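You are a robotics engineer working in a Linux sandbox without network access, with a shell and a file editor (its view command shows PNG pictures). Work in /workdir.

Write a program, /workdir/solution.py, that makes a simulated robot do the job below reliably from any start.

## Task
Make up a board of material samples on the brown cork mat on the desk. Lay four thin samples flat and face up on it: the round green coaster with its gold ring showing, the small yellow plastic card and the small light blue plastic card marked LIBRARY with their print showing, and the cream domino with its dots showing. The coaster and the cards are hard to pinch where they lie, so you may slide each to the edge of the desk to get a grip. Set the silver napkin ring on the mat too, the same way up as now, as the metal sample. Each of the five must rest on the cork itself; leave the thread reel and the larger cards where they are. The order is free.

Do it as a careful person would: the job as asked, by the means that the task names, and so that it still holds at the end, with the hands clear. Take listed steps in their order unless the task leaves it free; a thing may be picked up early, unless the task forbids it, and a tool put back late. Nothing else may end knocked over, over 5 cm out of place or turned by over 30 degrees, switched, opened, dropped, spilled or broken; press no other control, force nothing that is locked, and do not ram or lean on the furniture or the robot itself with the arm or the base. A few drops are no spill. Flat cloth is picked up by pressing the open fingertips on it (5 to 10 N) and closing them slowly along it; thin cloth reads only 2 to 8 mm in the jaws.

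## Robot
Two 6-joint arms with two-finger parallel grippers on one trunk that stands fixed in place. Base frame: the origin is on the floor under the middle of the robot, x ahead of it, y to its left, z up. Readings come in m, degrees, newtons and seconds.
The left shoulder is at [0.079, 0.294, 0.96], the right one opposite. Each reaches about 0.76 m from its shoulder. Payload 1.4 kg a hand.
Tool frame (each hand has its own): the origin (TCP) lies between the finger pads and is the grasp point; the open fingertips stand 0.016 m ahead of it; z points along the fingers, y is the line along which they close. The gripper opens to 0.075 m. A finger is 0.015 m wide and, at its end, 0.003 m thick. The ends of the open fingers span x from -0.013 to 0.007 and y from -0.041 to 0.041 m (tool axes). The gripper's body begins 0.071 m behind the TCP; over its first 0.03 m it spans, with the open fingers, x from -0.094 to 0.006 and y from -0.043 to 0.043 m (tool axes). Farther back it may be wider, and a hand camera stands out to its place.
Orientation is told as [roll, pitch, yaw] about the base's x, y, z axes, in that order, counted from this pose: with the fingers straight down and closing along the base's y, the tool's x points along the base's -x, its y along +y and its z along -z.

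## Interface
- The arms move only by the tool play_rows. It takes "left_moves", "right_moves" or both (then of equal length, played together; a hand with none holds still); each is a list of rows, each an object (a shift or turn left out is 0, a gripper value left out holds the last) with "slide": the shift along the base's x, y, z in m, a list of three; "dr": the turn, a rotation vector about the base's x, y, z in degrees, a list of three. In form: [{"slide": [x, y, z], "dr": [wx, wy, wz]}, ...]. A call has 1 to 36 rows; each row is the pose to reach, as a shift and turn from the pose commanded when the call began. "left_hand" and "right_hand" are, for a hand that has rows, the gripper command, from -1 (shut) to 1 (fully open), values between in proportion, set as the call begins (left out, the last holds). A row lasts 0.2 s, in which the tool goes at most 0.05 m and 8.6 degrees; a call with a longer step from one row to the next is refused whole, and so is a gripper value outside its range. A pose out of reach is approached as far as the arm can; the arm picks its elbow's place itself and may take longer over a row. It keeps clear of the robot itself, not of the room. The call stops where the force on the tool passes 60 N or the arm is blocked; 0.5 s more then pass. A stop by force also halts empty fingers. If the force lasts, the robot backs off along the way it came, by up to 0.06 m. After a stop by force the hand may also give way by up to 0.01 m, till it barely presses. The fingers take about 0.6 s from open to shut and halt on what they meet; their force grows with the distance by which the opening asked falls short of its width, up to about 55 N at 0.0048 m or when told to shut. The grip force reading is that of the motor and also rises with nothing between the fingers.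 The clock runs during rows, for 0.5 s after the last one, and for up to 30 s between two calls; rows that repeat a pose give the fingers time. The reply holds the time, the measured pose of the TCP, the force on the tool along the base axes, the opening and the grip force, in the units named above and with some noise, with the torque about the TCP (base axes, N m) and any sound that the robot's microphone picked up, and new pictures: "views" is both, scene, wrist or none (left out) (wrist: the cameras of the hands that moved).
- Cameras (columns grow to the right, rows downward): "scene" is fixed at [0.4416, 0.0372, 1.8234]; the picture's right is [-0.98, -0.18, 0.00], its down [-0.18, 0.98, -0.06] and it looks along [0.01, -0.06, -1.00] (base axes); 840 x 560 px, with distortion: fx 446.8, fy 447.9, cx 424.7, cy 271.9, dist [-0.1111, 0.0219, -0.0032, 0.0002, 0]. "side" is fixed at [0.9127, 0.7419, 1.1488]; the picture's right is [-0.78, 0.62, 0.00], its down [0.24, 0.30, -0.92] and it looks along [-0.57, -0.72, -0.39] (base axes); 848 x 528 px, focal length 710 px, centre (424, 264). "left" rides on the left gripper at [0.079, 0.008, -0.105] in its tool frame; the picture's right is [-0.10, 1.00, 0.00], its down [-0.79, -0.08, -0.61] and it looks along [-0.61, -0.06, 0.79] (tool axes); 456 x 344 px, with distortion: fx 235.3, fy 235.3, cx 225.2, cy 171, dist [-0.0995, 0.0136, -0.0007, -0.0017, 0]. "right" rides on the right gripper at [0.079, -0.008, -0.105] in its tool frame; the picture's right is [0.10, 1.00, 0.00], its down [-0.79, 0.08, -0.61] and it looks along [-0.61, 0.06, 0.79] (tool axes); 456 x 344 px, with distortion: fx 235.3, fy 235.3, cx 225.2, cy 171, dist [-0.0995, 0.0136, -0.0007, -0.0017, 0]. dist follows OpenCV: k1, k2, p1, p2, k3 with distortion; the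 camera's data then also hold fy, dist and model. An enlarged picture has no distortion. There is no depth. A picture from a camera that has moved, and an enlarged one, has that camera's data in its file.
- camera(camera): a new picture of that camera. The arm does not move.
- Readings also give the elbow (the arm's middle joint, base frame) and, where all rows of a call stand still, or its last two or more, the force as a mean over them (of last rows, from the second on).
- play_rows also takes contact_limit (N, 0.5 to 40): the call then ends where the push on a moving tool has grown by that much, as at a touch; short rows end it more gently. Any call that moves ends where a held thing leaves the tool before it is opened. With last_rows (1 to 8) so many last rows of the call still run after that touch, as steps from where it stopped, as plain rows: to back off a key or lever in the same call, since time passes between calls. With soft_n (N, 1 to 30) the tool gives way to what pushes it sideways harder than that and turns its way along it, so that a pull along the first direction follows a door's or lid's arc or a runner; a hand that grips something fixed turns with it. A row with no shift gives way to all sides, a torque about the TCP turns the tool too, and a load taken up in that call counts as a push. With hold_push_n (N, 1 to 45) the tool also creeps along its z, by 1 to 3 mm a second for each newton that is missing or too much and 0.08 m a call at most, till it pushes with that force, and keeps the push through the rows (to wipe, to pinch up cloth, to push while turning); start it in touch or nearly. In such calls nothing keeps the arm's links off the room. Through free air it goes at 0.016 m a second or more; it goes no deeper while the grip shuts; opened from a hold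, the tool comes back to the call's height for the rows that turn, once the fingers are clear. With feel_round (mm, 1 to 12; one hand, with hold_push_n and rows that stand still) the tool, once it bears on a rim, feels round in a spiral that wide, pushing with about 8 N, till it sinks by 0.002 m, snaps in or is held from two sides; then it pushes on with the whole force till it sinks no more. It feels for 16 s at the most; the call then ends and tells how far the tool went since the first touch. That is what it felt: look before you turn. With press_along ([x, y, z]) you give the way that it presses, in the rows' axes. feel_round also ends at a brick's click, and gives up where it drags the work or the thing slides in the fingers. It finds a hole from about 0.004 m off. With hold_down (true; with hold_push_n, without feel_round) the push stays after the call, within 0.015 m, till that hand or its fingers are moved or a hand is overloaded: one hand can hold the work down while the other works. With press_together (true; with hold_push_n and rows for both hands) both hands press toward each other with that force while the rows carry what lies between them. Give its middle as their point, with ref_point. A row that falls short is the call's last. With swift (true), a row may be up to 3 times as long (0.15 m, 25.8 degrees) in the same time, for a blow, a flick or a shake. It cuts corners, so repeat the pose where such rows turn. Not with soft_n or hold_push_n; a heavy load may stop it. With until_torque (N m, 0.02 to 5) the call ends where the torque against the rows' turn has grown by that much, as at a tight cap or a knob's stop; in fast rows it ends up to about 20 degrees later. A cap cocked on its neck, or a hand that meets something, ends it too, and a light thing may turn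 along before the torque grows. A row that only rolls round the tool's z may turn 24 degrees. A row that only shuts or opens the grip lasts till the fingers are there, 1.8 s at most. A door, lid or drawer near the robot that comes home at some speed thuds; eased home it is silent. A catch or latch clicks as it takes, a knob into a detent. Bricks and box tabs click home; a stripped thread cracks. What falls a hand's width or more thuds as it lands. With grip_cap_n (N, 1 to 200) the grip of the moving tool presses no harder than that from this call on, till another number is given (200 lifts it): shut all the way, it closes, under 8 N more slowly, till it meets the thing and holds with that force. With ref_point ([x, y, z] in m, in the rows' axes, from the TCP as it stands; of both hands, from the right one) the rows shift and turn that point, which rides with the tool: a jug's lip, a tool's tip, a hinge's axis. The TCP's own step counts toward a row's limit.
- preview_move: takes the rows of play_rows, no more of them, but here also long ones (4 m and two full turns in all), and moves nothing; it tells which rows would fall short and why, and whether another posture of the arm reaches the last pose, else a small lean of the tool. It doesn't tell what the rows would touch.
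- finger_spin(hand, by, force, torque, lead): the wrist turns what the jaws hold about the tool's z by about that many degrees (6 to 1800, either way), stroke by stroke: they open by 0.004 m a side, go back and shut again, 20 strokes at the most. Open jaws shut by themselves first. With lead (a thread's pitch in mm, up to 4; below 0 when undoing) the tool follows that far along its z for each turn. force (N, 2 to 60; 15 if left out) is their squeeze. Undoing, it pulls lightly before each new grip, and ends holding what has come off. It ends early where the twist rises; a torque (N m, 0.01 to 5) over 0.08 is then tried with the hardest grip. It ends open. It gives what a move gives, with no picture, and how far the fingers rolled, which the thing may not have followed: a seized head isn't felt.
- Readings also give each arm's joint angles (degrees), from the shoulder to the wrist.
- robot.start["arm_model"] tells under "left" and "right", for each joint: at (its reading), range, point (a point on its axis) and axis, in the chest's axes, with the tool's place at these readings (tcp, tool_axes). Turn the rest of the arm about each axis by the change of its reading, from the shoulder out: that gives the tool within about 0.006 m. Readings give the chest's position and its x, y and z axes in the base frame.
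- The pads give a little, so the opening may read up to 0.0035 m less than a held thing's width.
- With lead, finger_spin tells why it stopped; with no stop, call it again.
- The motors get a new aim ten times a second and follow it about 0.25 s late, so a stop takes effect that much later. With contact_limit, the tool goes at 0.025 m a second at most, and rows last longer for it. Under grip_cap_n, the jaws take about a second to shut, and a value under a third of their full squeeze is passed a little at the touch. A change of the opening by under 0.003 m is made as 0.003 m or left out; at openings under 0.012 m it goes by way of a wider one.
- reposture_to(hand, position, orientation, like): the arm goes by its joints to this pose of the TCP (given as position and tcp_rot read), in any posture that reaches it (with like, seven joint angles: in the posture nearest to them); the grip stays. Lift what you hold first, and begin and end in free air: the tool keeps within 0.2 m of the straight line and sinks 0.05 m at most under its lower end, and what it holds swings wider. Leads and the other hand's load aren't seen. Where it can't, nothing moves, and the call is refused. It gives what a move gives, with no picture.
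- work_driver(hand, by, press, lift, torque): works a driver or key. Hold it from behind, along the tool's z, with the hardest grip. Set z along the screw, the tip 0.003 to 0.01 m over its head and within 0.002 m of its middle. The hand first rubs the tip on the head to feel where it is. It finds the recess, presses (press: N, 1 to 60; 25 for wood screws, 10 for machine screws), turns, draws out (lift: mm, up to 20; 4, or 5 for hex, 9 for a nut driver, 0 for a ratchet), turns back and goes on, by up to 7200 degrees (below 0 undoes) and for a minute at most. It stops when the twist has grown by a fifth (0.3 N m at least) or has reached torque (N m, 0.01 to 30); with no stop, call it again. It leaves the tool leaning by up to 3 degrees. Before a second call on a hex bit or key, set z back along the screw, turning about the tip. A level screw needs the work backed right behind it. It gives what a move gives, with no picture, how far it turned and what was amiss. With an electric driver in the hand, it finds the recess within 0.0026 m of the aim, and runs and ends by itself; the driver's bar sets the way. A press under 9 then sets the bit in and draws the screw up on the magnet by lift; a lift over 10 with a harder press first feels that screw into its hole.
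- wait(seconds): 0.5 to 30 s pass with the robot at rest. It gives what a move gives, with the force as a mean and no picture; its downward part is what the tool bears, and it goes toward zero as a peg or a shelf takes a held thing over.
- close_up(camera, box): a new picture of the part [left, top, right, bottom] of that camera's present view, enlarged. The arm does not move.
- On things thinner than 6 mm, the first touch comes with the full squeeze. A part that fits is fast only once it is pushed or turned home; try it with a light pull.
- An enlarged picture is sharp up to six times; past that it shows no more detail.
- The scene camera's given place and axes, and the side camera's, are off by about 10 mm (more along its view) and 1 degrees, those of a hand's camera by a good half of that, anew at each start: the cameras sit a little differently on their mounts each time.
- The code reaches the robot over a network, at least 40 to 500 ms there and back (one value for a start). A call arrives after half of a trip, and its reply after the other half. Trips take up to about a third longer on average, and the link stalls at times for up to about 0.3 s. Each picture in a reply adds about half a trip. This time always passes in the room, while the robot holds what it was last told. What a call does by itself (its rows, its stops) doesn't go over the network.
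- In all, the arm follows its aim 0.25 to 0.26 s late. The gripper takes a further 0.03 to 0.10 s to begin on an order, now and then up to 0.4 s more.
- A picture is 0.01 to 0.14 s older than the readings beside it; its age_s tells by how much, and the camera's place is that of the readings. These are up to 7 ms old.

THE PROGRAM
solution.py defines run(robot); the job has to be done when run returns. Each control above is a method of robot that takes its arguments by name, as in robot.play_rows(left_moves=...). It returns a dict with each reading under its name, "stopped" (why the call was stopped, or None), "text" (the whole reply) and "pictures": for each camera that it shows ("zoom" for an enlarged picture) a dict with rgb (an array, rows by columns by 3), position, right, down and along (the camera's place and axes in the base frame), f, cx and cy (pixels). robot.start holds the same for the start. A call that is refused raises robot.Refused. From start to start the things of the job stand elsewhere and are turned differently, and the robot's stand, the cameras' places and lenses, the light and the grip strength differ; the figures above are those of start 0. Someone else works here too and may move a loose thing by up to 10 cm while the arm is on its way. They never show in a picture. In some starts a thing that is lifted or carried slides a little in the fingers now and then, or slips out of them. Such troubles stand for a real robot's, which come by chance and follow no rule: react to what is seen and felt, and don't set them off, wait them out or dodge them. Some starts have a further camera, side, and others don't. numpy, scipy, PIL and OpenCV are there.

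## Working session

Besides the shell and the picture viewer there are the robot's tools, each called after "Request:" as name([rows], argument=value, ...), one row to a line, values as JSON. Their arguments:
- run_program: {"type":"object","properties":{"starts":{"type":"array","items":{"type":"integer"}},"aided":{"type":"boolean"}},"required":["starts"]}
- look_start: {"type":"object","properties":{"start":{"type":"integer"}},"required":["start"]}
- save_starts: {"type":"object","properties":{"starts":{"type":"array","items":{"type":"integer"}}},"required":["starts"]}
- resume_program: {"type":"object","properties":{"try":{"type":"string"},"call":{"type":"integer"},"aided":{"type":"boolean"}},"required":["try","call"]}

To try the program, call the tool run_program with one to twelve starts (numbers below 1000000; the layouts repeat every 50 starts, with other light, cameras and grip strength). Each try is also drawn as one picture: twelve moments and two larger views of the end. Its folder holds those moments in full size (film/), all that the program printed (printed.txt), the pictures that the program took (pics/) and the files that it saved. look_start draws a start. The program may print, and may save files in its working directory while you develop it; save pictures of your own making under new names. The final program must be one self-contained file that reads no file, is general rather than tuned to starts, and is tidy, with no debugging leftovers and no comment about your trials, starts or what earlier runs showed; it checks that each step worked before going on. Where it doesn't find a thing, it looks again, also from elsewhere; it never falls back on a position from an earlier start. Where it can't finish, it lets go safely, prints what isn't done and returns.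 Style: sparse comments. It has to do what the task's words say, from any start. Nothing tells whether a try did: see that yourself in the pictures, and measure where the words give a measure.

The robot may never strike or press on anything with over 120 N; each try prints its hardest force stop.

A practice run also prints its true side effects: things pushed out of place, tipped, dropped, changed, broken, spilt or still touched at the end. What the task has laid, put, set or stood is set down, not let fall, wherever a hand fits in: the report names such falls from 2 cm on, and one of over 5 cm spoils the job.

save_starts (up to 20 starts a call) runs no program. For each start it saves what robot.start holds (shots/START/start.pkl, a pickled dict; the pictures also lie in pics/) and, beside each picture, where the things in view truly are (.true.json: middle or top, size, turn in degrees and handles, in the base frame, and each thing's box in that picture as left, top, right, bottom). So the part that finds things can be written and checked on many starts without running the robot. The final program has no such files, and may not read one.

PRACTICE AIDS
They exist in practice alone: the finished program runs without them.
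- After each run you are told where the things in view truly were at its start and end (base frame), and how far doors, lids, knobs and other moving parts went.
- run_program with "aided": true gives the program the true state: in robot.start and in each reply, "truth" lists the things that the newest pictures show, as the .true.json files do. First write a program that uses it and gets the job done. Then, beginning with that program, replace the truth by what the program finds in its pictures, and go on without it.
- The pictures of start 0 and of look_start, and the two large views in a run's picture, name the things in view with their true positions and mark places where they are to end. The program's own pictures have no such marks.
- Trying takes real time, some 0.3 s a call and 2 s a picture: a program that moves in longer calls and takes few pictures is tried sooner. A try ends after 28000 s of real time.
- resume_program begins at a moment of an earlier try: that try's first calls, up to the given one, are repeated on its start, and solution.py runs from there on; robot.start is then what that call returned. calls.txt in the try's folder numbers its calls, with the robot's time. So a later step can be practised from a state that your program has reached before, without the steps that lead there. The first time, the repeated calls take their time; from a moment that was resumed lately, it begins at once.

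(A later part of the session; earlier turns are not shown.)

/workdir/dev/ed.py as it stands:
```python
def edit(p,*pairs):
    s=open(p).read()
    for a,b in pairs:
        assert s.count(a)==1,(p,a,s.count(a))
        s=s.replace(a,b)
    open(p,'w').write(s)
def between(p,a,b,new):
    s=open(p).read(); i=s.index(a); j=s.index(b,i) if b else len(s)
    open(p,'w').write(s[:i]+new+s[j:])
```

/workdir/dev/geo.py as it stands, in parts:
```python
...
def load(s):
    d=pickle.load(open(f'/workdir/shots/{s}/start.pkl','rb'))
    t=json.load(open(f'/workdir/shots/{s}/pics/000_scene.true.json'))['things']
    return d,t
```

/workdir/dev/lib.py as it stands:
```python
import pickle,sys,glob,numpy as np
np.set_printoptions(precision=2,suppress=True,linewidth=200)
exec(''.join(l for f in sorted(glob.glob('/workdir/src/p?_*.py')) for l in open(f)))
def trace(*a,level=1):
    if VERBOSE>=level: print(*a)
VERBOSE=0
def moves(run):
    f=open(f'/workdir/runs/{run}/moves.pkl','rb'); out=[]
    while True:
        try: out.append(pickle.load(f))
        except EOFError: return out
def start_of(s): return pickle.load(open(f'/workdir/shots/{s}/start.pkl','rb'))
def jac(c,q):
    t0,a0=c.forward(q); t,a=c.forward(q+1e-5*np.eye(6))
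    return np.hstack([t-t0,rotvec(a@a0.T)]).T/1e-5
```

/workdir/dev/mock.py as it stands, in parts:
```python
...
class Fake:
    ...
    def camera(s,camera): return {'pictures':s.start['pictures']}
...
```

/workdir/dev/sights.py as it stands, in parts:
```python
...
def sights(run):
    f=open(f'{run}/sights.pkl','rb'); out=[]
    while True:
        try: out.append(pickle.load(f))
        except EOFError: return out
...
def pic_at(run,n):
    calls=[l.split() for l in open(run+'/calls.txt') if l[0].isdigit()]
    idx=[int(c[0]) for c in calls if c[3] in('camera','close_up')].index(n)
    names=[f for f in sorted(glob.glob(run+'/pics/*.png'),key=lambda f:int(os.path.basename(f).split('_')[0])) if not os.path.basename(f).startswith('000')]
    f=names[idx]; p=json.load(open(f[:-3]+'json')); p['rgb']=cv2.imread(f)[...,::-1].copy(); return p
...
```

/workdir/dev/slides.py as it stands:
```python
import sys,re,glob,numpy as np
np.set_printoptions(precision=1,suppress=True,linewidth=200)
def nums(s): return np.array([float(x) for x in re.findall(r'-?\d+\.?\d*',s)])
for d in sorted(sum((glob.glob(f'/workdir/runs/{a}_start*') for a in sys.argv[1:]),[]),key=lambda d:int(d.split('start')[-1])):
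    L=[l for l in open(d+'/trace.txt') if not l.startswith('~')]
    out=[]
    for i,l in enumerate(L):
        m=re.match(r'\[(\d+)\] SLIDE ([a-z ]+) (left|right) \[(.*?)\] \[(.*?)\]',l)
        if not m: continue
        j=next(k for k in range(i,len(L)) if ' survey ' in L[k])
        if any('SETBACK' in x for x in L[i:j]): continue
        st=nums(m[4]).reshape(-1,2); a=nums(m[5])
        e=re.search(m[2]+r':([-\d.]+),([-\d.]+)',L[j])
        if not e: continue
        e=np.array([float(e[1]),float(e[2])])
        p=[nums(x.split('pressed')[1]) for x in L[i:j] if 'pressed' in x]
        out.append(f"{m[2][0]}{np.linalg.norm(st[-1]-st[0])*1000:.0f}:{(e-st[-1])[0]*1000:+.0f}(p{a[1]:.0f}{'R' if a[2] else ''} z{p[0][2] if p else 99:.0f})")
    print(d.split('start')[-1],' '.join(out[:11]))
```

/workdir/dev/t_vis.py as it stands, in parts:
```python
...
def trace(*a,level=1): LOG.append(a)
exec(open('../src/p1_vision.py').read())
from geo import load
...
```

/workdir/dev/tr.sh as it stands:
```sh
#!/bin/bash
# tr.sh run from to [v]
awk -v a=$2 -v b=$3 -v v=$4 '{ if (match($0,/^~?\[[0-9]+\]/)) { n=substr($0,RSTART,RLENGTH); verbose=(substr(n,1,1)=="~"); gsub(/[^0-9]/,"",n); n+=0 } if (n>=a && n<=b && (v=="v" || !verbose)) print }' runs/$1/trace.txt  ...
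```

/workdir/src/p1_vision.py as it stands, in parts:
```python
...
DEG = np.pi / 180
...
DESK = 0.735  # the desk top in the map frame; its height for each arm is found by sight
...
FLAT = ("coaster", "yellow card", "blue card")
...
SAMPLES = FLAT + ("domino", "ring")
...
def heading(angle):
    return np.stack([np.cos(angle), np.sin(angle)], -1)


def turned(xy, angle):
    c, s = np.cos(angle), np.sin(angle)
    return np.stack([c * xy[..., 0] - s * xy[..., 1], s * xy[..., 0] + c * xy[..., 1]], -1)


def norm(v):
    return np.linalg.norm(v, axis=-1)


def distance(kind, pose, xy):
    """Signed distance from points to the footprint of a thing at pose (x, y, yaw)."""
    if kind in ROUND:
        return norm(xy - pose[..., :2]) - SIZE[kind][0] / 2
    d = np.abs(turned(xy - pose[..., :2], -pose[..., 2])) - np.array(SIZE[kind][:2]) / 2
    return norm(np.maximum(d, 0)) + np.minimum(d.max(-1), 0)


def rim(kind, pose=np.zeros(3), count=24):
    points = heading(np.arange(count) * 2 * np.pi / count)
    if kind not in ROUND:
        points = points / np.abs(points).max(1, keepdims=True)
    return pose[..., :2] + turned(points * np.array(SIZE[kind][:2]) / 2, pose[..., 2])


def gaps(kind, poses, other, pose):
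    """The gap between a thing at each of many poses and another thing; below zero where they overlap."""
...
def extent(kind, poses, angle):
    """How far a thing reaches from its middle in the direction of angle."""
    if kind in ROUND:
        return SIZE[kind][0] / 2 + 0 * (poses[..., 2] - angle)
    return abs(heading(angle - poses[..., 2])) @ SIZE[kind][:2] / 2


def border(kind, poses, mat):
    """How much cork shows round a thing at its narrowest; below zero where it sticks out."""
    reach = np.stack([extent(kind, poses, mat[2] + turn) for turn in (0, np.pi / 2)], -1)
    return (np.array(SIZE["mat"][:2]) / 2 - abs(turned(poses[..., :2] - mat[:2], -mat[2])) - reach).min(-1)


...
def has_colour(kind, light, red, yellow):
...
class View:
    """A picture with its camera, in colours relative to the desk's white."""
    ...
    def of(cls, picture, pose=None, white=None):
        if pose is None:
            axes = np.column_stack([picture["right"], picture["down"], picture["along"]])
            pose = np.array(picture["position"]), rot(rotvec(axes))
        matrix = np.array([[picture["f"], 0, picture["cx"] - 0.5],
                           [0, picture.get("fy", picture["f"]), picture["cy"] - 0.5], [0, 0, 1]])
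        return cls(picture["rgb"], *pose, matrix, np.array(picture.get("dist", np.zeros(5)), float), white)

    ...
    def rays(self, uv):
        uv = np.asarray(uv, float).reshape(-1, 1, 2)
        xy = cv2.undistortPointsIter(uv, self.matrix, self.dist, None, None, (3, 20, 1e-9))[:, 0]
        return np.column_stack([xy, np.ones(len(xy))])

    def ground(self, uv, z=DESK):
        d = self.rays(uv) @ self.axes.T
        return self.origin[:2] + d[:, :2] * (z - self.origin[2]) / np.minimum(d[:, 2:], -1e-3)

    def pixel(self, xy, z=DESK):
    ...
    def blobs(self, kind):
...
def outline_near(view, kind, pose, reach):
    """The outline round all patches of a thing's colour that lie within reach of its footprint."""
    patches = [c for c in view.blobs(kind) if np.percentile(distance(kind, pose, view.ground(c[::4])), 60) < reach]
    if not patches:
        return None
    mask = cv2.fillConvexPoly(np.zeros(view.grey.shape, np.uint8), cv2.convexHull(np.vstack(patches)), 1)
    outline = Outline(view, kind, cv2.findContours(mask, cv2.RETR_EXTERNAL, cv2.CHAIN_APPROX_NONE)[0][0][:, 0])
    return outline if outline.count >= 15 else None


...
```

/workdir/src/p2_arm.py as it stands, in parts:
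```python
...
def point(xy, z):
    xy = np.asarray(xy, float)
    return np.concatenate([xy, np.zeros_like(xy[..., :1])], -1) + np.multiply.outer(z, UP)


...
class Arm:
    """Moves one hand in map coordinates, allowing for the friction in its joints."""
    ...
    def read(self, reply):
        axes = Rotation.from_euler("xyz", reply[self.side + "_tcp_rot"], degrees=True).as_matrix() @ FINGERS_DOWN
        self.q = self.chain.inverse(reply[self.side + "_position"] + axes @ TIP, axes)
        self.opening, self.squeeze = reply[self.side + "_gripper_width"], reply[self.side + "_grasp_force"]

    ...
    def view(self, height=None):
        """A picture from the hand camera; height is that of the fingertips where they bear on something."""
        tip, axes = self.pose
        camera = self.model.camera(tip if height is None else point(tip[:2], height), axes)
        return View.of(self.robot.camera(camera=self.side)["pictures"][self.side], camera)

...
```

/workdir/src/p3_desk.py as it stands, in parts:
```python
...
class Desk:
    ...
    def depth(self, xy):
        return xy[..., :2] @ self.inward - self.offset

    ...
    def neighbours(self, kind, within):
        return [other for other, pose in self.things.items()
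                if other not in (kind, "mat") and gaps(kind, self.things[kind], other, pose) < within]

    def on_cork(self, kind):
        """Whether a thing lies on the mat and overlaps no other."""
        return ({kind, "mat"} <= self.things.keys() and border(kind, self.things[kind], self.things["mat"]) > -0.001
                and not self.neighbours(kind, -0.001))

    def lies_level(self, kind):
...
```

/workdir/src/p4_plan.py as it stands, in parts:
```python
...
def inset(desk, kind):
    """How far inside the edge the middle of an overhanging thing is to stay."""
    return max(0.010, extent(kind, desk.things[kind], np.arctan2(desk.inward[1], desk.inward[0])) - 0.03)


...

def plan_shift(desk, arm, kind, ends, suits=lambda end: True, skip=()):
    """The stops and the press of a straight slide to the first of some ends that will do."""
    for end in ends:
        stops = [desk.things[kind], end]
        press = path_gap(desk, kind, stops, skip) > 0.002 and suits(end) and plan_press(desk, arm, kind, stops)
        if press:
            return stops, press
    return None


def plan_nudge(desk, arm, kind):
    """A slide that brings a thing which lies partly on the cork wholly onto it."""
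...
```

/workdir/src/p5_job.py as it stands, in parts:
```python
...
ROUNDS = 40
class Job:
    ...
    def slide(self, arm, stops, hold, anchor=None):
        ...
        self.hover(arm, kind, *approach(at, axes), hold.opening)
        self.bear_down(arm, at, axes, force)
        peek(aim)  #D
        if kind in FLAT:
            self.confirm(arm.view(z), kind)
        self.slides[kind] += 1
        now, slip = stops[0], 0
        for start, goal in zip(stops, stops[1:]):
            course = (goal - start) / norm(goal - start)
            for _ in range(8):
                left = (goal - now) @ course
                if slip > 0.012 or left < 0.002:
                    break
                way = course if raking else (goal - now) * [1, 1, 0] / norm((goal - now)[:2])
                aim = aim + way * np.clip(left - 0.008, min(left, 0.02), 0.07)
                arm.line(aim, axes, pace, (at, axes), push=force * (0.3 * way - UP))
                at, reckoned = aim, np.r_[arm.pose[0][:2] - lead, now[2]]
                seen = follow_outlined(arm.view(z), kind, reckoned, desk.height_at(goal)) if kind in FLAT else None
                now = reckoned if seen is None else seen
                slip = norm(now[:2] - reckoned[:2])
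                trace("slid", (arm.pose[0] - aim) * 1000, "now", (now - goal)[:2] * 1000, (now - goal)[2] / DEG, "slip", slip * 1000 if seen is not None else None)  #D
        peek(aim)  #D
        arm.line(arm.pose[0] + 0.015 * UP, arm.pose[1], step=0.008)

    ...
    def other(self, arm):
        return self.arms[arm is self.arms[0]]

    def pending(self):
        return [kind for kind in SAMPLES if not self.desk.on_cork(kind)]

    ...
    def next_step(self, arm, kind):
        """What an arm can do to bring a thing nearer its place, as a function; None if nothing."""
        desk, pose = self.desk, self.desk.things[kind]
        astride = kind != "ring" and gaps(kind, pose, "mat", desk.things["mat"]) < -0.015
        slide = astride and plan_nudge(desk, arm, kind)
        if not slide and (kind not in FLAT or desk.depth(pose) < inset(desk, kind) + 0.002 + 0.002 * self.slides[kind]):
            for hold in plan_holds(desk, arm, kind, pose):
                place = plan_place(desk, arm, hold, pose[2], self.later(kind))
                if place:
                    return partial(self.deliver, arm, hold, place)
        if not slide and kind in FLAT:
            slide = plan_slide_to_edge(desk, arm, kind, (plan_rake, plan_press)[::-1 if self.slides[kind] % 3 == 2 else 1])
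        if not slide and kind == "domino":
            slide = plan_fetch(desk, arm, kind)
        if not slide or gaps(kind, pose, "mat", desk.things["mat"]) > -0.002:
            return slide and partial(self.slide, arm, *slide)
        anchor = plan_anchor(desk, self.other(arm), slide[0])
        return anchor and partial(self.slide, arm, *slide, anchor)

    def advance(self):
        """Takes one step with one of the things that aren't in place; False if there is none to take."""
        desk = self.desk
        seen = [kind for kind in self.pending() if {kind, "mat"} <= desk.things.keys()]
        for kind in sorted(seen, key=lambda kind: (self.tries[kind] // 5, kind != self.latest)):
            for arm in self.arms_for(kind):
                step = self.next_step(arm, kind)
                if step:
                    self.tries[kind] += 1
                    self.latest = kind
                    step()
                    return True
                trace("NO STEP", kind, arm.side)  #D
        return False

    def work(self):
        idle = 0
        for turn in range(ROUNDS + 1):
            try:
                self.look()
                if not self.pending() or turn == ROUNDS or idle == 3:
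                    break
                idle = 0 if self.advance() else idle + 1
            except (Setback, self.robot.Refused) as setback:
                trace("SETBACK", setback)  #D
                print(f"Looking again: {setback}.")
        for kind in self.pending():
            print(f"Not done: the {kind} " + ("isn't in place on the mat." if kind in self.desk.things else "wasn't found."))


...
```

```bash
cd /workdir && python3 dev/slides.py 016 2>&1 | tail -40; python3 dev/rel.py 014 2>&1 | tail -70; cat dev/tail.py; cat dev/mock.py
```

```text
11 c140:+1(p70 z1) y182:+1(p70 z0) b140:-3(p70 z1)
33 c96:+1(p65 z1) y122:+1(p60 z1) b54:-5(p70 z1)
34 c107:+1(p65 z2) y140:-5(p70 z1) b106:-3(p70 z1)
36 c188:+1(p50 z2) y255:+11(p70 z1) y13:-2(p70 z1) b94:-2(p70 z1)
12 c+7+1(+9 h20 r3) y-5+4(+2 h20 r-4) b-1-4(-2 h22 r3) d+0+5 r-1+1
18 c-6-2(-5 h21 r-2) y-3-3(-4 h22 r-3) b-3-3(-1 h12 r4) d+3-2 r-0-1
19 c-2-1(+0 h21 r-3) y+0+3(+2 h21 r-8) b-3-4(+2 h18 r2) d+5-5 r-1-0
20 c-9-5(-4 h20 r-1) y-9+1(-2 h22 r3) b-4+1(-2 h22 r-3) d-9-0 r-3+1
21 c+2-1(-1 h20 r-2) y-5-3(-1 h22 r-2) b+2-5(+1 h18 r6) d+4+2 r-5+1
22 c-2+6(-4 h21 r0) y-9+1(-2 h20 r-5) b-5+2(-3 h20 r7) d+3+1 r-6+2
23 c+0+2(-6 h23 r5) y-5-6(+0 h21 r9) b-9-1(-5 h17 r3) d+4-2 r-1-1
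24 c-2-0(+0 h20 r-2) y-3-5(+2 h21 r7) b-3+2(-1 h20 r3) d+7-3 r+0+1
29 c+3-3(+8 h21 r5) y+5+1(+0 h22 r-5) b-0+1(-3 h21 r-1) d+2+1 r-6-2
33 c-5+2(+0 h20 r-4) y-3+2(+2 h23 r-2) b-2-3(+2 h22 r0) d+7-4 r-1+0
34 c+11-0(+8 h20 r-5) y+8+1(+3 h21 r-351) d+3-4 r-3-1
36 c-19-1(-24 h20 r-3) b+1-2(-2 h22 r4) d+10+3 r-0+1 y-1-4(+10 h22 r23)


# ---- development hooks
import pickle, time, traceback
np.set_printoptions(precision=4, suppress=True, linewidth=250)
_T = open("trace.txt", "w"); _S = {"n": 0, "t": 0}
def _f(a):
    if isinstance(a, (np.ndarray, float, np.floating)):
        a = np.asarray(a, float); return str(np.round(a, 4 if a.size and np.nanmax(abs(a)) < 1.0 else 2))
    return str(a)
def trace(*a, level=1):
    _T.write(("" if level == 1 else "~") + f"[{_S['n']}] " + " ".join(map(_f, a)) + "\n"); _T.flush()
_L = open("moves.pkl", "wb")
def trace_reply(arm, r):
    s = arm.side; aims = arm.__dict__.pop("sent", None)
    pickle.dump(dict(n=_S["n"], side=s, aims=aims, q=arm.q, F=r[s + "_contact_force"], T=r[s + "_wrist_torque"], way=arm.way.copy(), values=arm.model.values), _L); _L.flush()
    x = [l for l in r["text"].split("\n") if not l.startswith(("left_", "right_", "chest", "time")) and "allow a turn" not in l and "mean" not in l]
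    trace("  play", s, r["time_s"], arm.pose[0], "w", arm.opening, r[s + "_grasp_force"], "F", r[s + "_contact_force"], *x, level=1 if x else 2)
_G = open("sights.pkl", "wb")
def trace_sight(desk, arm, outlines, fit, tip, axes):
    pickle.dump(dict(n=_S["n"], side=arm.side, q=arm.q, way=arm.way, mount=arm.model.mount, values=arm.model.values, x=fit.x, fun=fit.fun, tip=tip, axes=axes, held=0.003 < arm.opening < 0.06 and arm.squeeze > 10 or arm.squeeze > 1.12 * arm.idle_squeeze,
        outlines=[(o.kind, o.rays, o.pixel_angle, desk.things[o.kind], desk.foot(o.kind)) for o in outlines], info=fit.jac.T @ fit.jac, things=dict(desk.things)), _G); _G.flush()
def trace_survey(desk):
    trace("survey", desk.inward, desk.offset, " ".join(f"{k}:{p[0]:.3f},{p[1]:.3f},{p[2]/DEG:.0f}" for k, p in desk.things.items()))
    im = desk.top.rgb[..., ::-1].copy(); im[(desk.clutter > 0) & (desk.clutter < 0.0015)] = (0, 255, 0)
    for k, p in desk.things.items():
        cv2.polylines(im, [desk.top.pixel(rim(k, p), desk.foot(k) + SIZE[k][2]).round().astype(np.int32)], True, (255, 0, 0), 1)
    n, o = desk.inward, desk.offset
    cv2.polylines(im, [desk.top.pixel(np.array([[(o - n[1] * y) / n[0], y] for y in (-.7, .7)])).round().astype(np.int32)], True, (0, 0, 255), 1)
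    cv2.imwrite(f"map{_S['n']:03d}.jpg", im)
    t = desk.top; pickle.dump((cv2.imencode(".png", t.rgb)[1], t.origin, t.axes, t.matrix, t.white, dict(desk.things), n, o, _S.get("truth")), open(f"top{_S['n']:03d}.pkl", "wb"))
def peek(P, half=70):
    r = _S["robot"]
    if not PEEK or "side" not in r.start["pictures"]: return
    v = View.of(r.start["pictures"]["side"]); u, w = v.pixel(np.asarray(P[:2]), P[2])
    half = int(min(170, half * 0.6 / norm(v.origin - P)))
    u = int(np.clip(u, half * 1.6, 847 - half * 1.6)); w = int(np.clip(w, half, 527 - half))
    r.close_up(camera="side", box=[int(u - half * 1.6), w - half, int(u + half * 1.6), w + half]); trace("peek")
class _Spy:
    def __init__(s, r): s._r = r; s.start = r.start; s.Refused = r.Refused
    def __getattr__(s, name):
        def call(**kw):
            out = getattr(s._r, name)(**kw); _S["n"] += 1
            if out.get("truth"):
                _S["truth"] = out["truth"]
                for x in out["truth"]:
                    if x["name"] in ("coaster", "cork mat", "expired card", "domino", "napkin ring"):
                        key = (x["name"], tuple(x["centre"]), x.get("yaw"), x.get("tilt"))
                        if key not in _S: _S[key] = 1; trace("    TRUE", *key)
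            return out
        return call
_run = run
def run(robot):
    _S["robot"] = _Spy(robot); t = time.process_time()
    try: _run(_S["robot"])
    except Exception: trace("CRASH", traceback.format_exc()); raise
    finally: trace("cpu", time.process_time() - t)
"""Planner-level dry run: ideal arms, truth instead of pictures."""
exec(open('dev/lib.py').read()); import time,re,json,traceback
def peek(*a): pass
def trace_reply(*a): pass
def trace_survey(*a): pass
LOG=[]
def trace(*a,level=1):
    if a[0] in('SLIDE','PINCH','GRASP'): LOG.append(a[0][0].lower().replace('s','r' if a[0]=='SLIDE' and a[-1]>0 else 's')+a[1][0].upper()+("'" if (a[2]=='left')!=(a[1] in('blue card','ring')) else ''))
    elif a[0] in('SETBACK','NO STEP','PUT DOWN'): LOG.append('<'+' '.join(map(str,a))[:60]+'>')
    elif a[0]=='travel' and level==1: LOG.append(f'<travel {a[-1]:.3f}>')
class Fake:
    Refused=type('Refused',(Exception,),{})
    def __init__(s,st): s.start=st
    def camera(s,camera): return {'pictures':s.start['pictures']}
def layout(n):
    f=f'dev/lay{n}.pkl'
    if not os.path.exists(f):
        st=start_of(n); d=Desk(Fake(st)); v=View.of(st['pictures']['scene']); d.whole=v; d.top=from_above([v]); d.locate_edge(d.top); d.locate(d.top,SIZE)
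        pickle.dump((d.things,d.inward,d.offset),open(f,'wb'))
    return pickle.load(open(f,'rb'))
import os
def dry(n,things,inward,offset,clutter,disturb=None,hook=None):
    LOG.clear(); J=Job(Fake(start_of(n))); d=J.desk; W={k:p.copy() for k,p in things.items()}; J.W=W
    d.inward,d.offset=inward,offset; d.top,d.clutter=clutter; S={'held':None}; J.S=S
    def survey(depth=0): d.things={k:p.copy() for k,p in W.items()}
    d.survey=survey; d.sight=lambda arm,sure=False:None; d.enlarged=lambda *a:None; d.follow=lambda view,kind:W[kind].copy()
    J.shift_in_hand=lambda view,arm,hold:np.zeros(3) if S['held'] else None
    globals()['follow_outlined']=lambda view,kind,guess,z:guess
    for arm in J.arms:
        arm.registered=True; arm.idle_squeeze=40; arm.view=lambda z=None:None
        def play(path,opening=None,push=None,arm=arm):
            path=np.array(path); sl=arm.chain.slack(path).min()
            if sl<0: LOG.append(f'<slack {sl/DEG:.0f}>')
            arm.q=arm.aim=path[-1]
            if opening is not None: arm.grip(opening)
        def grip(opening,arm=arm):
            h=S['held']; arm.opening=max(opening,h.width if h else 0); arm.squeeze=55 if h and opening<h.width else 40*(opening==0)
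        arm.play,arm.grip=play,grip
    def wrap(name):
        f=getattr(J,name)
        def g(arm,*a):
            hold=[x for x in a if isinstance(x,Hold)][0]
            if disturb and name!='set_down': disturb(J,hold.kind)
            if name in('pinch','grasp'):
                if d.agrees(hold.kind,W[hold.kind]): S['held']=hold
                f(arm,*a); del W[hold.kind]
            else:
                f(arm,*a); W[hold.kind]=(a[0][-1] if name=='slide' else a[1]).copy(); S['held']=None
        setattr(J,name,g)
    for name in('slide','pinch','grasp','set_down'): wrap(name)
    if hook: hook(J)
    import io,contextlib
    with contextlib.redirect_stdout(io.StringIO()): J.work()
    return J
def from_run(run):
    im,o,a,m,w,things,inw,off,_=pickle.load(open(sorted(glob.glob(f'{run}/top*.pkl'))[0],'rb'))
    d=Desk.__new__(Desk); d.top=View(cv2.imdecode(im,1),o,a,m,white=w); d.things,d.inward,d.offset=things,inw,off; d.locate_clutter()
    return int(run.split('start')[-1])%50,things,inw,off,(d.top,d.clutter)
def runs():
    R={int(r.split('start')[-1])%50:r for r in sorted(glob.glob('runs/*')) if glob.glob(r+'/top*.pkl') and int(r.split('start')[-1])%50<40}
    return [R[k] for k in sorted(R)]
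if __name__=='__main__':
    for r in runs():
        if len(sys.argv)>1 and str(int(r.split('start')[-1])%50) not in sys.argv[1:]: continue
        t=time.time(); J=dry(*from_run(r)); print(r[5:],J.pending(),' '.join(LOG),f'{time.time()-t:.0f}s',flush=True)
```

```bash
cd /workdir && dev/tr.sh 016_start34 110 120 v | cut -c1-220; cat dev/sights.py; cat dev/t_plan.py | head -40
```

```text
[110] survey [0.9992 0.0395] 0.4014 mat:0.478,0.109,90 yellow card:0.523,-0.277,135 blue card:0.476,0.433,13 domino:0.550,-0.203,-149 ring:0.538,0.329,0 reel:0.631,-0.213,0 coaster:0.465,0.048,90
[110] SLIDE yellow card right [ 0.5235 -0.2775 0.4273 -0.1762] [-45.5 70. 0. ] 1.3 0.0414
~[110] travel right [ -0.81 -37.18 54.57 57.91 -12.45 41.98] arch 0.0 0
~[111] play right 249.6 [ 0.5527 -0.3064 0.787 ] w 0.0409 0.0 F [0.2, -0.6, 0.5]
[112] sight right [('yellow card', 56, 1.0)] [ 0. 1.15 -1.07] [ 0.0946 -0.0022 0.0094]
[112] follow yellow card 56 1.0 [ 0.0266 -0.2438 0.0077 0.1333]
[112] there? yellow card [ 0.0266 -0.2438]
~[113] play right 252.1 [ 0.5583 -0.3168 0.7424] w 0.0409 0.2 F [-6.5, 0.2, 1.1]
~[113] miss [-1.97 0.46 -1.94]
[113] reached [ 0.5585 -0.3148 0.7424] miss [-1.97 0.46 -1.94]
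~[114] play right 253.7 [ 0.5591 -0.3145 0.7383] w 0.0409 0.0 F [4.0, 0.6, 2.9]
~[115] play right 255.4 [ 0.5583 -0.315 0.7374] w 0.0409 0.0 F [1.2, -0.3, 5.9]
[115] pressed [-2.19 -0.01 1.07]
[116] follow yellow card 35 0.8857 [-17.88 24.51 -0.47 23.31]
[116] there? yellow card None
[116] SETBACK the yellow card isn't where it was
~[117] play right 257.5 [ 0.551 -0.3074 0.7875] w 0.0409 0.0 F [-2.4, 0.0, -2.2]
~[117] travel right [-49.38 -91.08 99.25 71.86 0.76 -4.32] arch 0.0 0
~[118] play right 261.9 [ 0.2188 -0.488 0.9277] w 0.075 0.0 F [3.4, -1.9, 1.4]
exec(open('/workdir/dev/lib.py').read())
def sights(run):
    f=open(f'{run}/sights.pkl','rb'); out=[]
    while True:
        try: out.append(pickle.load(f))
        except EOFError: return out
import json,re,os
sys.path.insert(0,'/workdir/dev'); from mont import mont
def pic_at(run,n):
    calls=[l.split() for l in open(run+'/calls.txt') if l[0].isdigit()]
    idx=[int(c[0]) for c in calls if c[3] in('camera','close_up')].index(n)
    names=[f for f in sorted(glob.glob(run+'/pics/*.png'),key=lambda f:int(os.path.basename(f).split('_')[0])) if not os.path.basename(f).startswith('000')]
    f=names[idx]; p=json.load(open(f[:-3]+'json')); p['rgb']=cv2.imread(f)[...,::-1].copy(); return p
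def cam_of(s):
    a=s['axes']@rot(s['values'][20:23]); return s['tip']+a@(s['mount'][0]+(s['values'][23:] if len(s['values'])>23 else 0)),a@s['mount'][1]
def draw(run,n):
    s=[s for s in sights(run) if s['n']==n][0]; v=View.of(pic_at(run,n),cam_of(s)); im=v.rgb[...,::-1].copy()
    for kind,rays,_,pose,z in s['outlines']:
        cv2.polylines(im,[v.pixel(rim(kind,pose,96),z+SIZE[kind][2]).round().astype(np.int32)],True,(0,255,0),1)
        d=rays@v.axes.T
        for u in v.pixel(v.origin[:2]+d[:,:2]*0.1,v.origin[2]+d[:,2]*0.1): cv2.circle(im,tuple(u.round().astype(int)),1,(0,0,255),-1)
    return im
exec(open('dev/lib.py').read()); import time,re
def job_at(run,n=None):
    st=start_of(int(run.split('start')[-1])%50); J=Job(type('R',(),{'start':st,'Refused':Setback}))
    fs=sorted(glob.glob(f'runs/{run}/top*.pkl')); f=fs[0] if n is None else f'runs/{run}/top{n:03d}.pkl'
    im,o,a,m,w,things,inw,off,_=pickle.load(open(f,'rb')); d=J.desk
    d.top=View(cv2.imdecode(im,1),o,a,m,white=w); d.things,d.inward,d.offset=things,inw,off; d.locate_clutter()
    T=re.findall(r'registered \[([^\]]*)\] \[([^\]]*)\]',open(f'runs/{run}/trace.txt').read())
    for arm,(b,v) in zip(J.arms,T[-2:]):
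        arm.model.values[:3]=np.array(b.split(),float)/1000; arm.model.values[3:11]=np.array(v.split(),float)[:8]*DEG
    return J
if __name__=='__main__':
  for r in sorted(glob.glob('runs/014_*')+glob.glob('runs/010_start1[01356]')):
    J=job_at(r[5:]); out=[]
    for k in FLAT:
        t=time.time(); p=plan_slide_to_edge(J.desk,J.arms_for(k)[0],k,(plan_rake,plan_press))
        if not p: out.append(k[0]+' none'); continue
        s,h=p; d=s[1]-s[0]; w=lambda a:(a/DEG+180)%360-180
        out.append(f"{k[0]}:{len(s)} {norm(d)*1000:3.0f}mm back{w(np.arctan2(-d[1],-d[0])):4.0f} yaw{w(s[0][2]+h.turn):4.0f} p{h.pitch/DEG:.0f} o{h.opening*1000:2.0f} {h.score:4.1f} {time.time()-t:.1f}s")
    print(r[-2:],' | '.join(out))
```

```bash
cd /workdir && cat dev/lib.py; cat > dev/x_f.py <<'E'
exec(open('dev/sights.py').read())
run='runs/016_start34'
s=[s for s in sights(run) if s['n']==112][0]
mv=[]
f=open(run+'/moves.pkl','rb')
while True:
    try: mv.append(pickle.load(f))
    except EOFError: break
m=[m for m in mv if m['n']==115][0]
st=start_of(34); arm=Arm(type('R',(),{'start':st}),'right'); arm.model.mount=s['mount']; arm.model.values=m['values']; arm.q=m['q']; arm.way=m['way']
tip,axes=arm.pose
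v=View.of(pic_at(run,116),arm.model.camera(point(tip[:2],DESK+0.004*np.cos(70*DEG)),axes))
pose=s['things']['yellow card']
o=outline_near(v,'yellow card',pose,0.025)
im=v.rgb[...,::-1].copy()
cv2.polylines(im,[v.pixel(rim('yellow card',pose,96),DESK).round().astype(np.int32)],True,(0,255,0),1)
d=o.rays@v.axes.T
for u in v.pixel(v.origin[:2]+d[:,:2]*0.1,v.origin[2]+d[:,2]*0.1): cv2.circle(im,tuple(u.round().astype(int)),1,(0,0,255),-1)
mk=has_colour('yellow card',*v.tones).astype(np.uint8)*255
cv2.imwrite('view/f.png',cv2.resize(np.hstack([im,cv2.cvtColor(mk,8)]),None,fx=1.5,fy=1.5))
E
python3 dev/x_f.py
```

```text
import pickle,sys,glob,numpy as np
np.set_printoptions(precision=2,suppress=True,linewidth=200)
exec(''.join(l for f in sorted(glob.glob('/workdir/src/p?_*.py')) for l in open(f)))
def trace(*a,level=1):
    if VERBOSE>=level: print(*a)
VERBOSE=0
def moves(run):
    f=open(f'/workdir/runs/{run}/moves.pkl','rb'); out=[]
    while True:
        try: out.append(pickle.load(f))
        except EOFError: return out
def start_of(s): return pickle.load(open(f'/workdir/shots/{s}/start.pkl','rb'))
def jac(c,q):
    t0,a0=c.forward(q); t,a=c.forward(q+1e-5*np.eye(6))
    return np.hstack([t-t0,rotvec(a@a0.T)]).T/1e-5
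```

View /workdir/view/f.png

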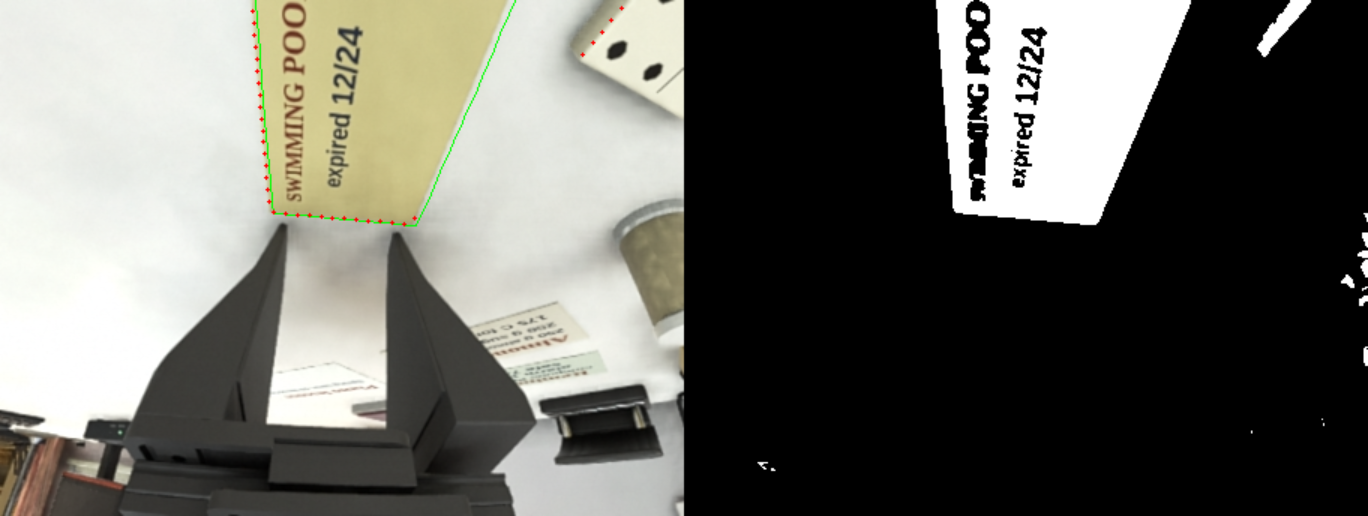

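```bash
cd /workdir && cp -r src /tmp/src_016 && cat > /tmp/e.py <<'E'
exec(open('dev/ed.py').read())
edit('src/p1_vision.py',
('''    """The outline round all patches of a thing's colour that lie within reach of its footprint."""
    patches = [c for c in view.blobs(kind) if np.percentile(distance(kind, pose, view.ground(c[::4])), 60) < reach]
    if not patches:
        return None
''','''    """The outline round the largest patch of a thing's colour within reach of its footprint, and those as near."""
    def away(patch):
        return max(np.percentile(distance(kind, pose, view.ground(patch[::4])), 60), 0)

    patches = [patch for patch in view.blobs(kind) if away(patch) < reach]
    if not patches:
        return None
    reach = away(max(patches, key=cv2.contourArea)) + 0.3 * reach
    patches = [patch for patch in patches if away(patch) < reach]
'''))
edit('src/p4_plan.py',
('''    return max(0.010, extent(kind, desk.things[kind], np.arctan2(desk.inward[1], desk.inward[0])) - 0.03)''',
 '''    return 0.38 * extent(kind, desk.things[kind], np.arctan2(desk.inward[1], desk.inward[0]))'''))
edit('src/p5_job.py',
('''            course = (goal - start) / norm(goal - start)
            for _ in range(8):
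                left = (goal - now) @ course
                if slip > 0.012 or left < 0.002:
                    break
                way = course if raking else (goal - now) * [1, 1, 0] / norm((goal - now)[:2])
                aim = aim + way * np.clip(left - 0.008, min(left, 0.02), 0.07)
''','''            for _ in range(10):
                way, length = plan_stroke(desk, start, now, goal)
                if slip > 0.012 or length < 0.002:
                    break
                aim = aim + way * length
'''))
edit('src/p4_plan.py',
('''def plan_shift(''','''def plan_stroke(desk, start, now, goal):
    """The direction and length of a slide's next stroke: short near the goal and near the desk's edge."""
    course = np.arctan2(*(goal - start)[1::-1])
    left, aside = turned(goal - now, -course)
    way = heading(course + np.clip(np.arctan2(aside, left), -25 * DEG, 25 * DEG))
    outward = max(-way @ desk.inward, 0.1)
    left = min(left, (desk.depth(now) - min(desk.depth(goal), 0.02) + 0.002 * (1 - outward)) / outward)
    return point(way, 0.0), np.clip(min(left - 0.008, (desk.depth(now) - 0.02) / outward), min(left, 0.02), 0.07)


def plan_shift('''))
E
python3 /tmp/e.py; grep -n "inset" src/*.py
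```

```text
src/p4_plan.py:24:def inset(desk, kind):
src/p4_plan.py:217:    nearest = pose - np.r_[(desk.depth(pose) - inset(desk, kind)) * desk.inward, 0]
src/p5_job.py:324:        if not slide and (kind not in FLAT or desk.depth(pose) < inset(desk, kind) + 0.002 + 0.002 * self.slides[kind]):
```

```bash
cd /workdir && cat > /tmp/e.py <<'E'
exec(open('dev/ed.py').read())
edit('src/p4_plan.py',
('''    outward = max(-way @ desk.inward, 0.1)
    left = min(left, (desk.depth(now) - min(desk.depth(goal), 0.02) + 0.002 * (1 - outward)) / outward)
    return point(way, 0.0), np.clip(min(left - 0.008, (desk.depth(now) - 0.02) / outward), min(left, 0.02), 0.07)
''','''    outward = -way @ desk.inward
    if outward > 0.15:
        left = min(left, (desk.depth(now) - min(desk.depth(goal), 0.02)) / outward)
    longest = min(left - 0.008, (desk.depth(now) - 0.02) / max(outward, 0.3))
    return point(way, 0.0), np.clip(longest, min(left, 0.02), 0.07)
'''))
E
python3 /tmp/e.py; cat > dev/marg.py <<'E'
exec(open('dev/lib.py').read())
for r in sorted(glob.glob(f'runs/{sys.argv[1]}*'),key=lambda r:(r[:8],int(r.split('start')[-1]))):
    fs=sorted(glob.glob(r+'/top*.pkl'))
    if not fs: continue
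    T=pickle.load(open(fs[-1],'rb'))[5]
    print(r[5:],' '.join(f"{k[0]}{border(k,T[k],T['mat'])*1000:3.0f}/{min(gaps(k,T[k],o,T[o]) for o in SAMPLES if o!=k and o in T)*1000:<3.0f}" for k in SAMPLES if k in T))
E
python3 dev/marg.py 01
```

```text
010_start10 c 12/6   y 19/6   b 12/6   d 21/24  r 16/17 
010_start11 c 15/15  y-417/308 b 11/15  d 21/23  r 20/20 Traceback (most recent call last):
  File "/workdir/dev/marg.py", line 6, in <module>
    print(r[5:],' '.join(f"{k[0]}{border(k,T[k],T['mat'])*1000:3.0f}/{min(gaps(k,T[k],o,T[o]) for o in SAMPLES if o!=k and o in T)*1000:<3.0f}" for k in SAMPLES if k in T))
                ~~~~~~~~^^^^^^^^^^^^^^^^^^^^^^^^^^^^^^^^^^^^^^^^^^^^^^^^^^^^^^^^^^^^^^^^^^^^^^^^^^^^^^^^^^^^^^^^^^^^^^^^^^^^^^^^^^^^^^^^^^^^^^^^^^^^^^^^^^^^^^^^^^^^^^^^^^^
  File "/workdir/dev/marg.py", line 6, in <genexpr>
    print(r[5:],' '.join(f"{k[0]}{border(k,T[k],T['mat'])*1000:3.0f}/{min(gaps(k,T[k],o,T[o]) for o in SAMPLES if o!=k and o in T)*1000:<3.0f}" for k in SAMPLES if k in T))
                                                ~^^^^^^^
KeyError: 'mat'
```

```bash
cd /workdir && sed -i "s/    print(r\[5:\]/    if 'mat' in T: print(r[5:]/" dev/marg.py; python3 dev/marg.py 014; python3 dev/marg.py 016; python3 dev/rel.py 016; cat dev/rel.py; grep -h layout runs/014_start2[01]/trace.txt | cut -c1-300
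```

```text
014_start12 c  7/26  y 12/24  b 19/24  d 17/28  r 18/27 
014_start18 c 14/22  y 32/27  b 15/23  d 19/21  r 18/21 
014_start19 c 20/17  y 14/16  b 15/16  d 21/16  r 18/16 
014_start20 c 19/26  y 10/1   b  4/1   d 20/26  r 28/23 
014_start21 c 15/25  y 24/14  b  1/14  d 30/25  r 29/33 
014_start22 c 17/22  y 12/13  b 17/13  d 27/13  r 17/13 
014_start23 c 22/21  y 11/16  b 18/22  d 26/18  r 17/16 
014_start24 c 14/18  y 19/13  b 13/13  d 22/30  r 18/24 
014_start29 c 10/23  y 21/14  b 21/14  d 15/23  r 18/26 
014_start33 c 14/23  y 16/19  b 22/21  d 22/22  r 15/19 
014_start34 c 20/13  y 15/23  b-302/255 d 35/20  r 22/13 
014_start36 c  3/20  y 16/18  b 23/18  d 15/17  r 38/17 
016_start11 c 19/25  y 10/16  b 18/16  d 26/25  r 25/25 
016_start33 c 14/23  y 12/14  b 11/14  d 20/23  r 21/22 
016_start34 c 21/17  y 27/7   b  5/7   d 13/17  r 17/19 
016_start36 c 16/25  y 10/14  b 14/14  d 16/25  r 28/26 
11 c-2-6(-5 h19 r-4) y-4+5(+2 h21 r-8) b-0-2(-1 h22 r-1) d+1+5 r+1-0
33 c-6+2(-2 h20 r-5) y-1+2(-1 h22 r-4) b-1+2(-2 h22 r-3) d+5-5 r-4+0
34 c+15+2(+10 h20 r-2) y+5+0(+6 h20 r-352) b-0+1(+0 h21 r-6) d-1+2 r-5-0
36 c-1+1(-4 h21 r2) y+6+4(+2 h23 r5) b-6+1(-4 h23 r2) d+10+8 r-2+2
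import sys,re,glob,numpy as np
np.set_printoptions(precision=0,suppress=True,linewidth=200)
def nums(s): return np.array([float(x) for x in re.findall(r'-?\d+\.?\d*',s)])
exec(open('/workdir/dev/lib.py').read()); np.set_printoptions(precision=0)
N={'coaster':'coaster','yellow card':'expired card','blue card':'expired card','domino':'domino','ring':'napkin ring'}
for d in sorted(sum((glob.glob(f'/workdir/runs/{a}_start*') for a in sys.argv[1:]),[]),key=lambda d:int(d.split('start')[-1])):
    L=[l for l in open(d+'/trace.txt') if not l.startswith('~')]; M={m['n']:m for m in moves(d.split('/')[-1])}; c={s:Chain(start_of(0),s) for s in ('left','right')}
    out=[]
    for i,l in enumerate(L):
        m=re.match(r'\[(\d+)\] SET ([a-z ]+) \[(.*?)\] ([\d.]+)',l)
        if not m: continue
        j=next(k for k in range(i,len(L)) if ' survey ' in L[k])
        mv=M[int(m[1])+1]; f=forward(c[mv['side']].forward(mv['q'])[1])[:2]; B=np.array([f,turned(f,np.pi/2)])
        T=[nums(x.split(N[m[2]])[1]) for x in L[i:j] if 'TRUE '+N[m[2]] in x]
        e=re.search(m[2]+r':([-\d.]+),([-\d.]+)',L[j])
        if not e: continue
        err=B@(np.array([float(e[1]),float(e[2])])-nums(m[3])[:2])*1000
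        s=f"{m[2][0]}{err[0]:+.0f}{err[1]:+.0f}"
        t=[x for x in T if x[4]>24]
        if t and m[2] in FLAT: s+=f"({(B@(T[-1]-t[-1])[:2])[0]*1000:+.0f} h{(t[-1]-T[-1])[2]*1000:.0f} r{(T[-1]-t[-1])[3]:.0f})"
        out.append(s)
    print(d.split('start')[-1],' '.join(out))
~[76] layout 0.3106 (np.int64(1412), np.float64(-0.17455823152445793)) {'coaster': array([0.496, 0.046, 1.201]), 'yellow card': array([0.503, 0.181, 1.3  ]), 'blue card': array([0.593, 0.169, 2.87 ]), 'domino': array([0.572, 0.006, 1.3  ]), 'ring': array([0.583, 0.09 , 1.3  ])}
~[113] layout 0.4167 (np.int64(2536), np.float64(-0.39192052731627836)) {'yellow card': array([0.515, 0.159, 2.989]), 'blue card': array([0.607, 0.152, 1.299]), 'domino': array([0.571, 0.   , 1.299]), 'ring': array([0.578, 0.073, 1.299])}
~[154] layout 1.07 (np.int64(459), np.float64(-2.0184332106317364)) {'blue card': array([ 0.607,  0.177, -0.287]), 'domino': array([0.572, 0.006, 1.3  ]), 'ring': array([0.583, 0.09 , 1.3  ])}
~[175] layout 0.1019 (np.int64(600), np.float64(-0.13628836907770803)) {'domino': array([0.566, 0.008, 1.047]), 'ring': array([0.583, 0.09 , 1.3  ])}
~[193] layout 0.0504 (np.int64(1136), np.float64(-0.1007638525476109)) {'ring': array([ 0.583,  0.09 , -0.236])}
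~[71] layout 0.3106 (np.int64(9067), np.float64(-0.2743897504554572)) {'coaster': array([0.537, 0.033, 0.538]), 'yellow card': array([ 0.55 , -0.093,  1.582]), 'blue card': array([ 0.466, -0.1  ,  1.582]), 'domino': array([0.446, 0.05 , 1.582]), 'ring': array([ 0.459, -0.016,  1.582])}
~[112] layout 0.2369 (np.int64(1384), np.float64(-0.11286020694684712)) {'yellow card': array([ 0.55 , -0.093,  1.561]), 'blue card': array([ 0.466, -0.1  ,  1.582]), 'domino': array([0.446, 0.05 , 1.582]), 'ring': array([ 0.459, -0.016,  1.582])}
~[152] layout 0.4398 (np.int64(12), np.float64(-0.8026594956308043)) {'blue card': array([ 0.466, -0.124,  0.056]), 'domino': array([0.452, 0.044, 1.582]), 'ring': array([ 0.465, -0.04 ,  1.582])}
~[174] layout 0.061 (np.int64(3839), np.float64(-0.08929011218937677)) {'domino': array([ 0.452,  0.044, -4.712]), 'ring': array([ 0.465, -0.04 ,  1.582])}
~[194] layout 0.0358 (np.int64(1411), np.float64(-0.07169201976210389)) {'ring': array([ 0.466, -0.039, -6.309])}
```

```bash
cd /workdir && cat > /tmp/e.py <<'E'
exec(open('dev/ed.py').read())
edit('src/p3_desk.py',
('''    def on_cork(self, kind):
        """Whether a thing lies on the mat and overlaps no other."""
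        return ({kind, "mat"} <= self.things.keys() and border(kind, self.things[kind], self.things["mat"]) > -0.001
                and not self.neighbours(kind, -0.001))
''','''    def on_cork(self, kind, margin=-0.001):
        """Whether a thing lies on the mat and overlaps no other."""
        return ({kind, "mat"} <= self.things.keys() and border(kind, self.things[kind], self.things["mat"]) > margin
                and not self.neighbours(kind, margin))
'''))
edit('src/p5_job.py',
('''        slide = astride and plan_nudge(desk, arm, kind)
''','''        slide = astride and plan_nudge(desk, arm, kind)
        if not slide and desk.on_cork(kind):
            return None
'''),
('''        """Takes one step with one of the things that aren't in place; False if there is none to take."""
        desk = self.desk
        seen = [kind for kind in self.pending() if {kind, "mat"} <= desk.things.keys()]
''','''        """Takes one step with a thing that isn't in place, or only just; False if there is none to take."""
        desk = self.desk
        wanting = self.pending() or [kind for kind in FLAT if not desk.on_cork(kind, 0.001) and not self.slides[kind]]
        seen = [kind for kind in wanting if {kind, "mat"} <= desk.things.keys()]
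'''),
('''                if not self.pending() or turn == ROUNDS or idle == 3:
                    break
                idle = 0 if self.advance() else idle + 1
''','''                idle = 0 if turn < ROUNDS and self.advance() else idle + 1
                if idle >= (3 if self.pending() else 1):
                    break
'''))
E
python3 /tmp/e.py; nproc; python3 dev/mock.py 20 36; dev/build.sh dev
```

```text
2
014_start20 [] rC pC rY pY rB pB gD gR 12s
016_start36 [] rC pC rY pY rB pB gD gR 13s
1832 solution.py
```

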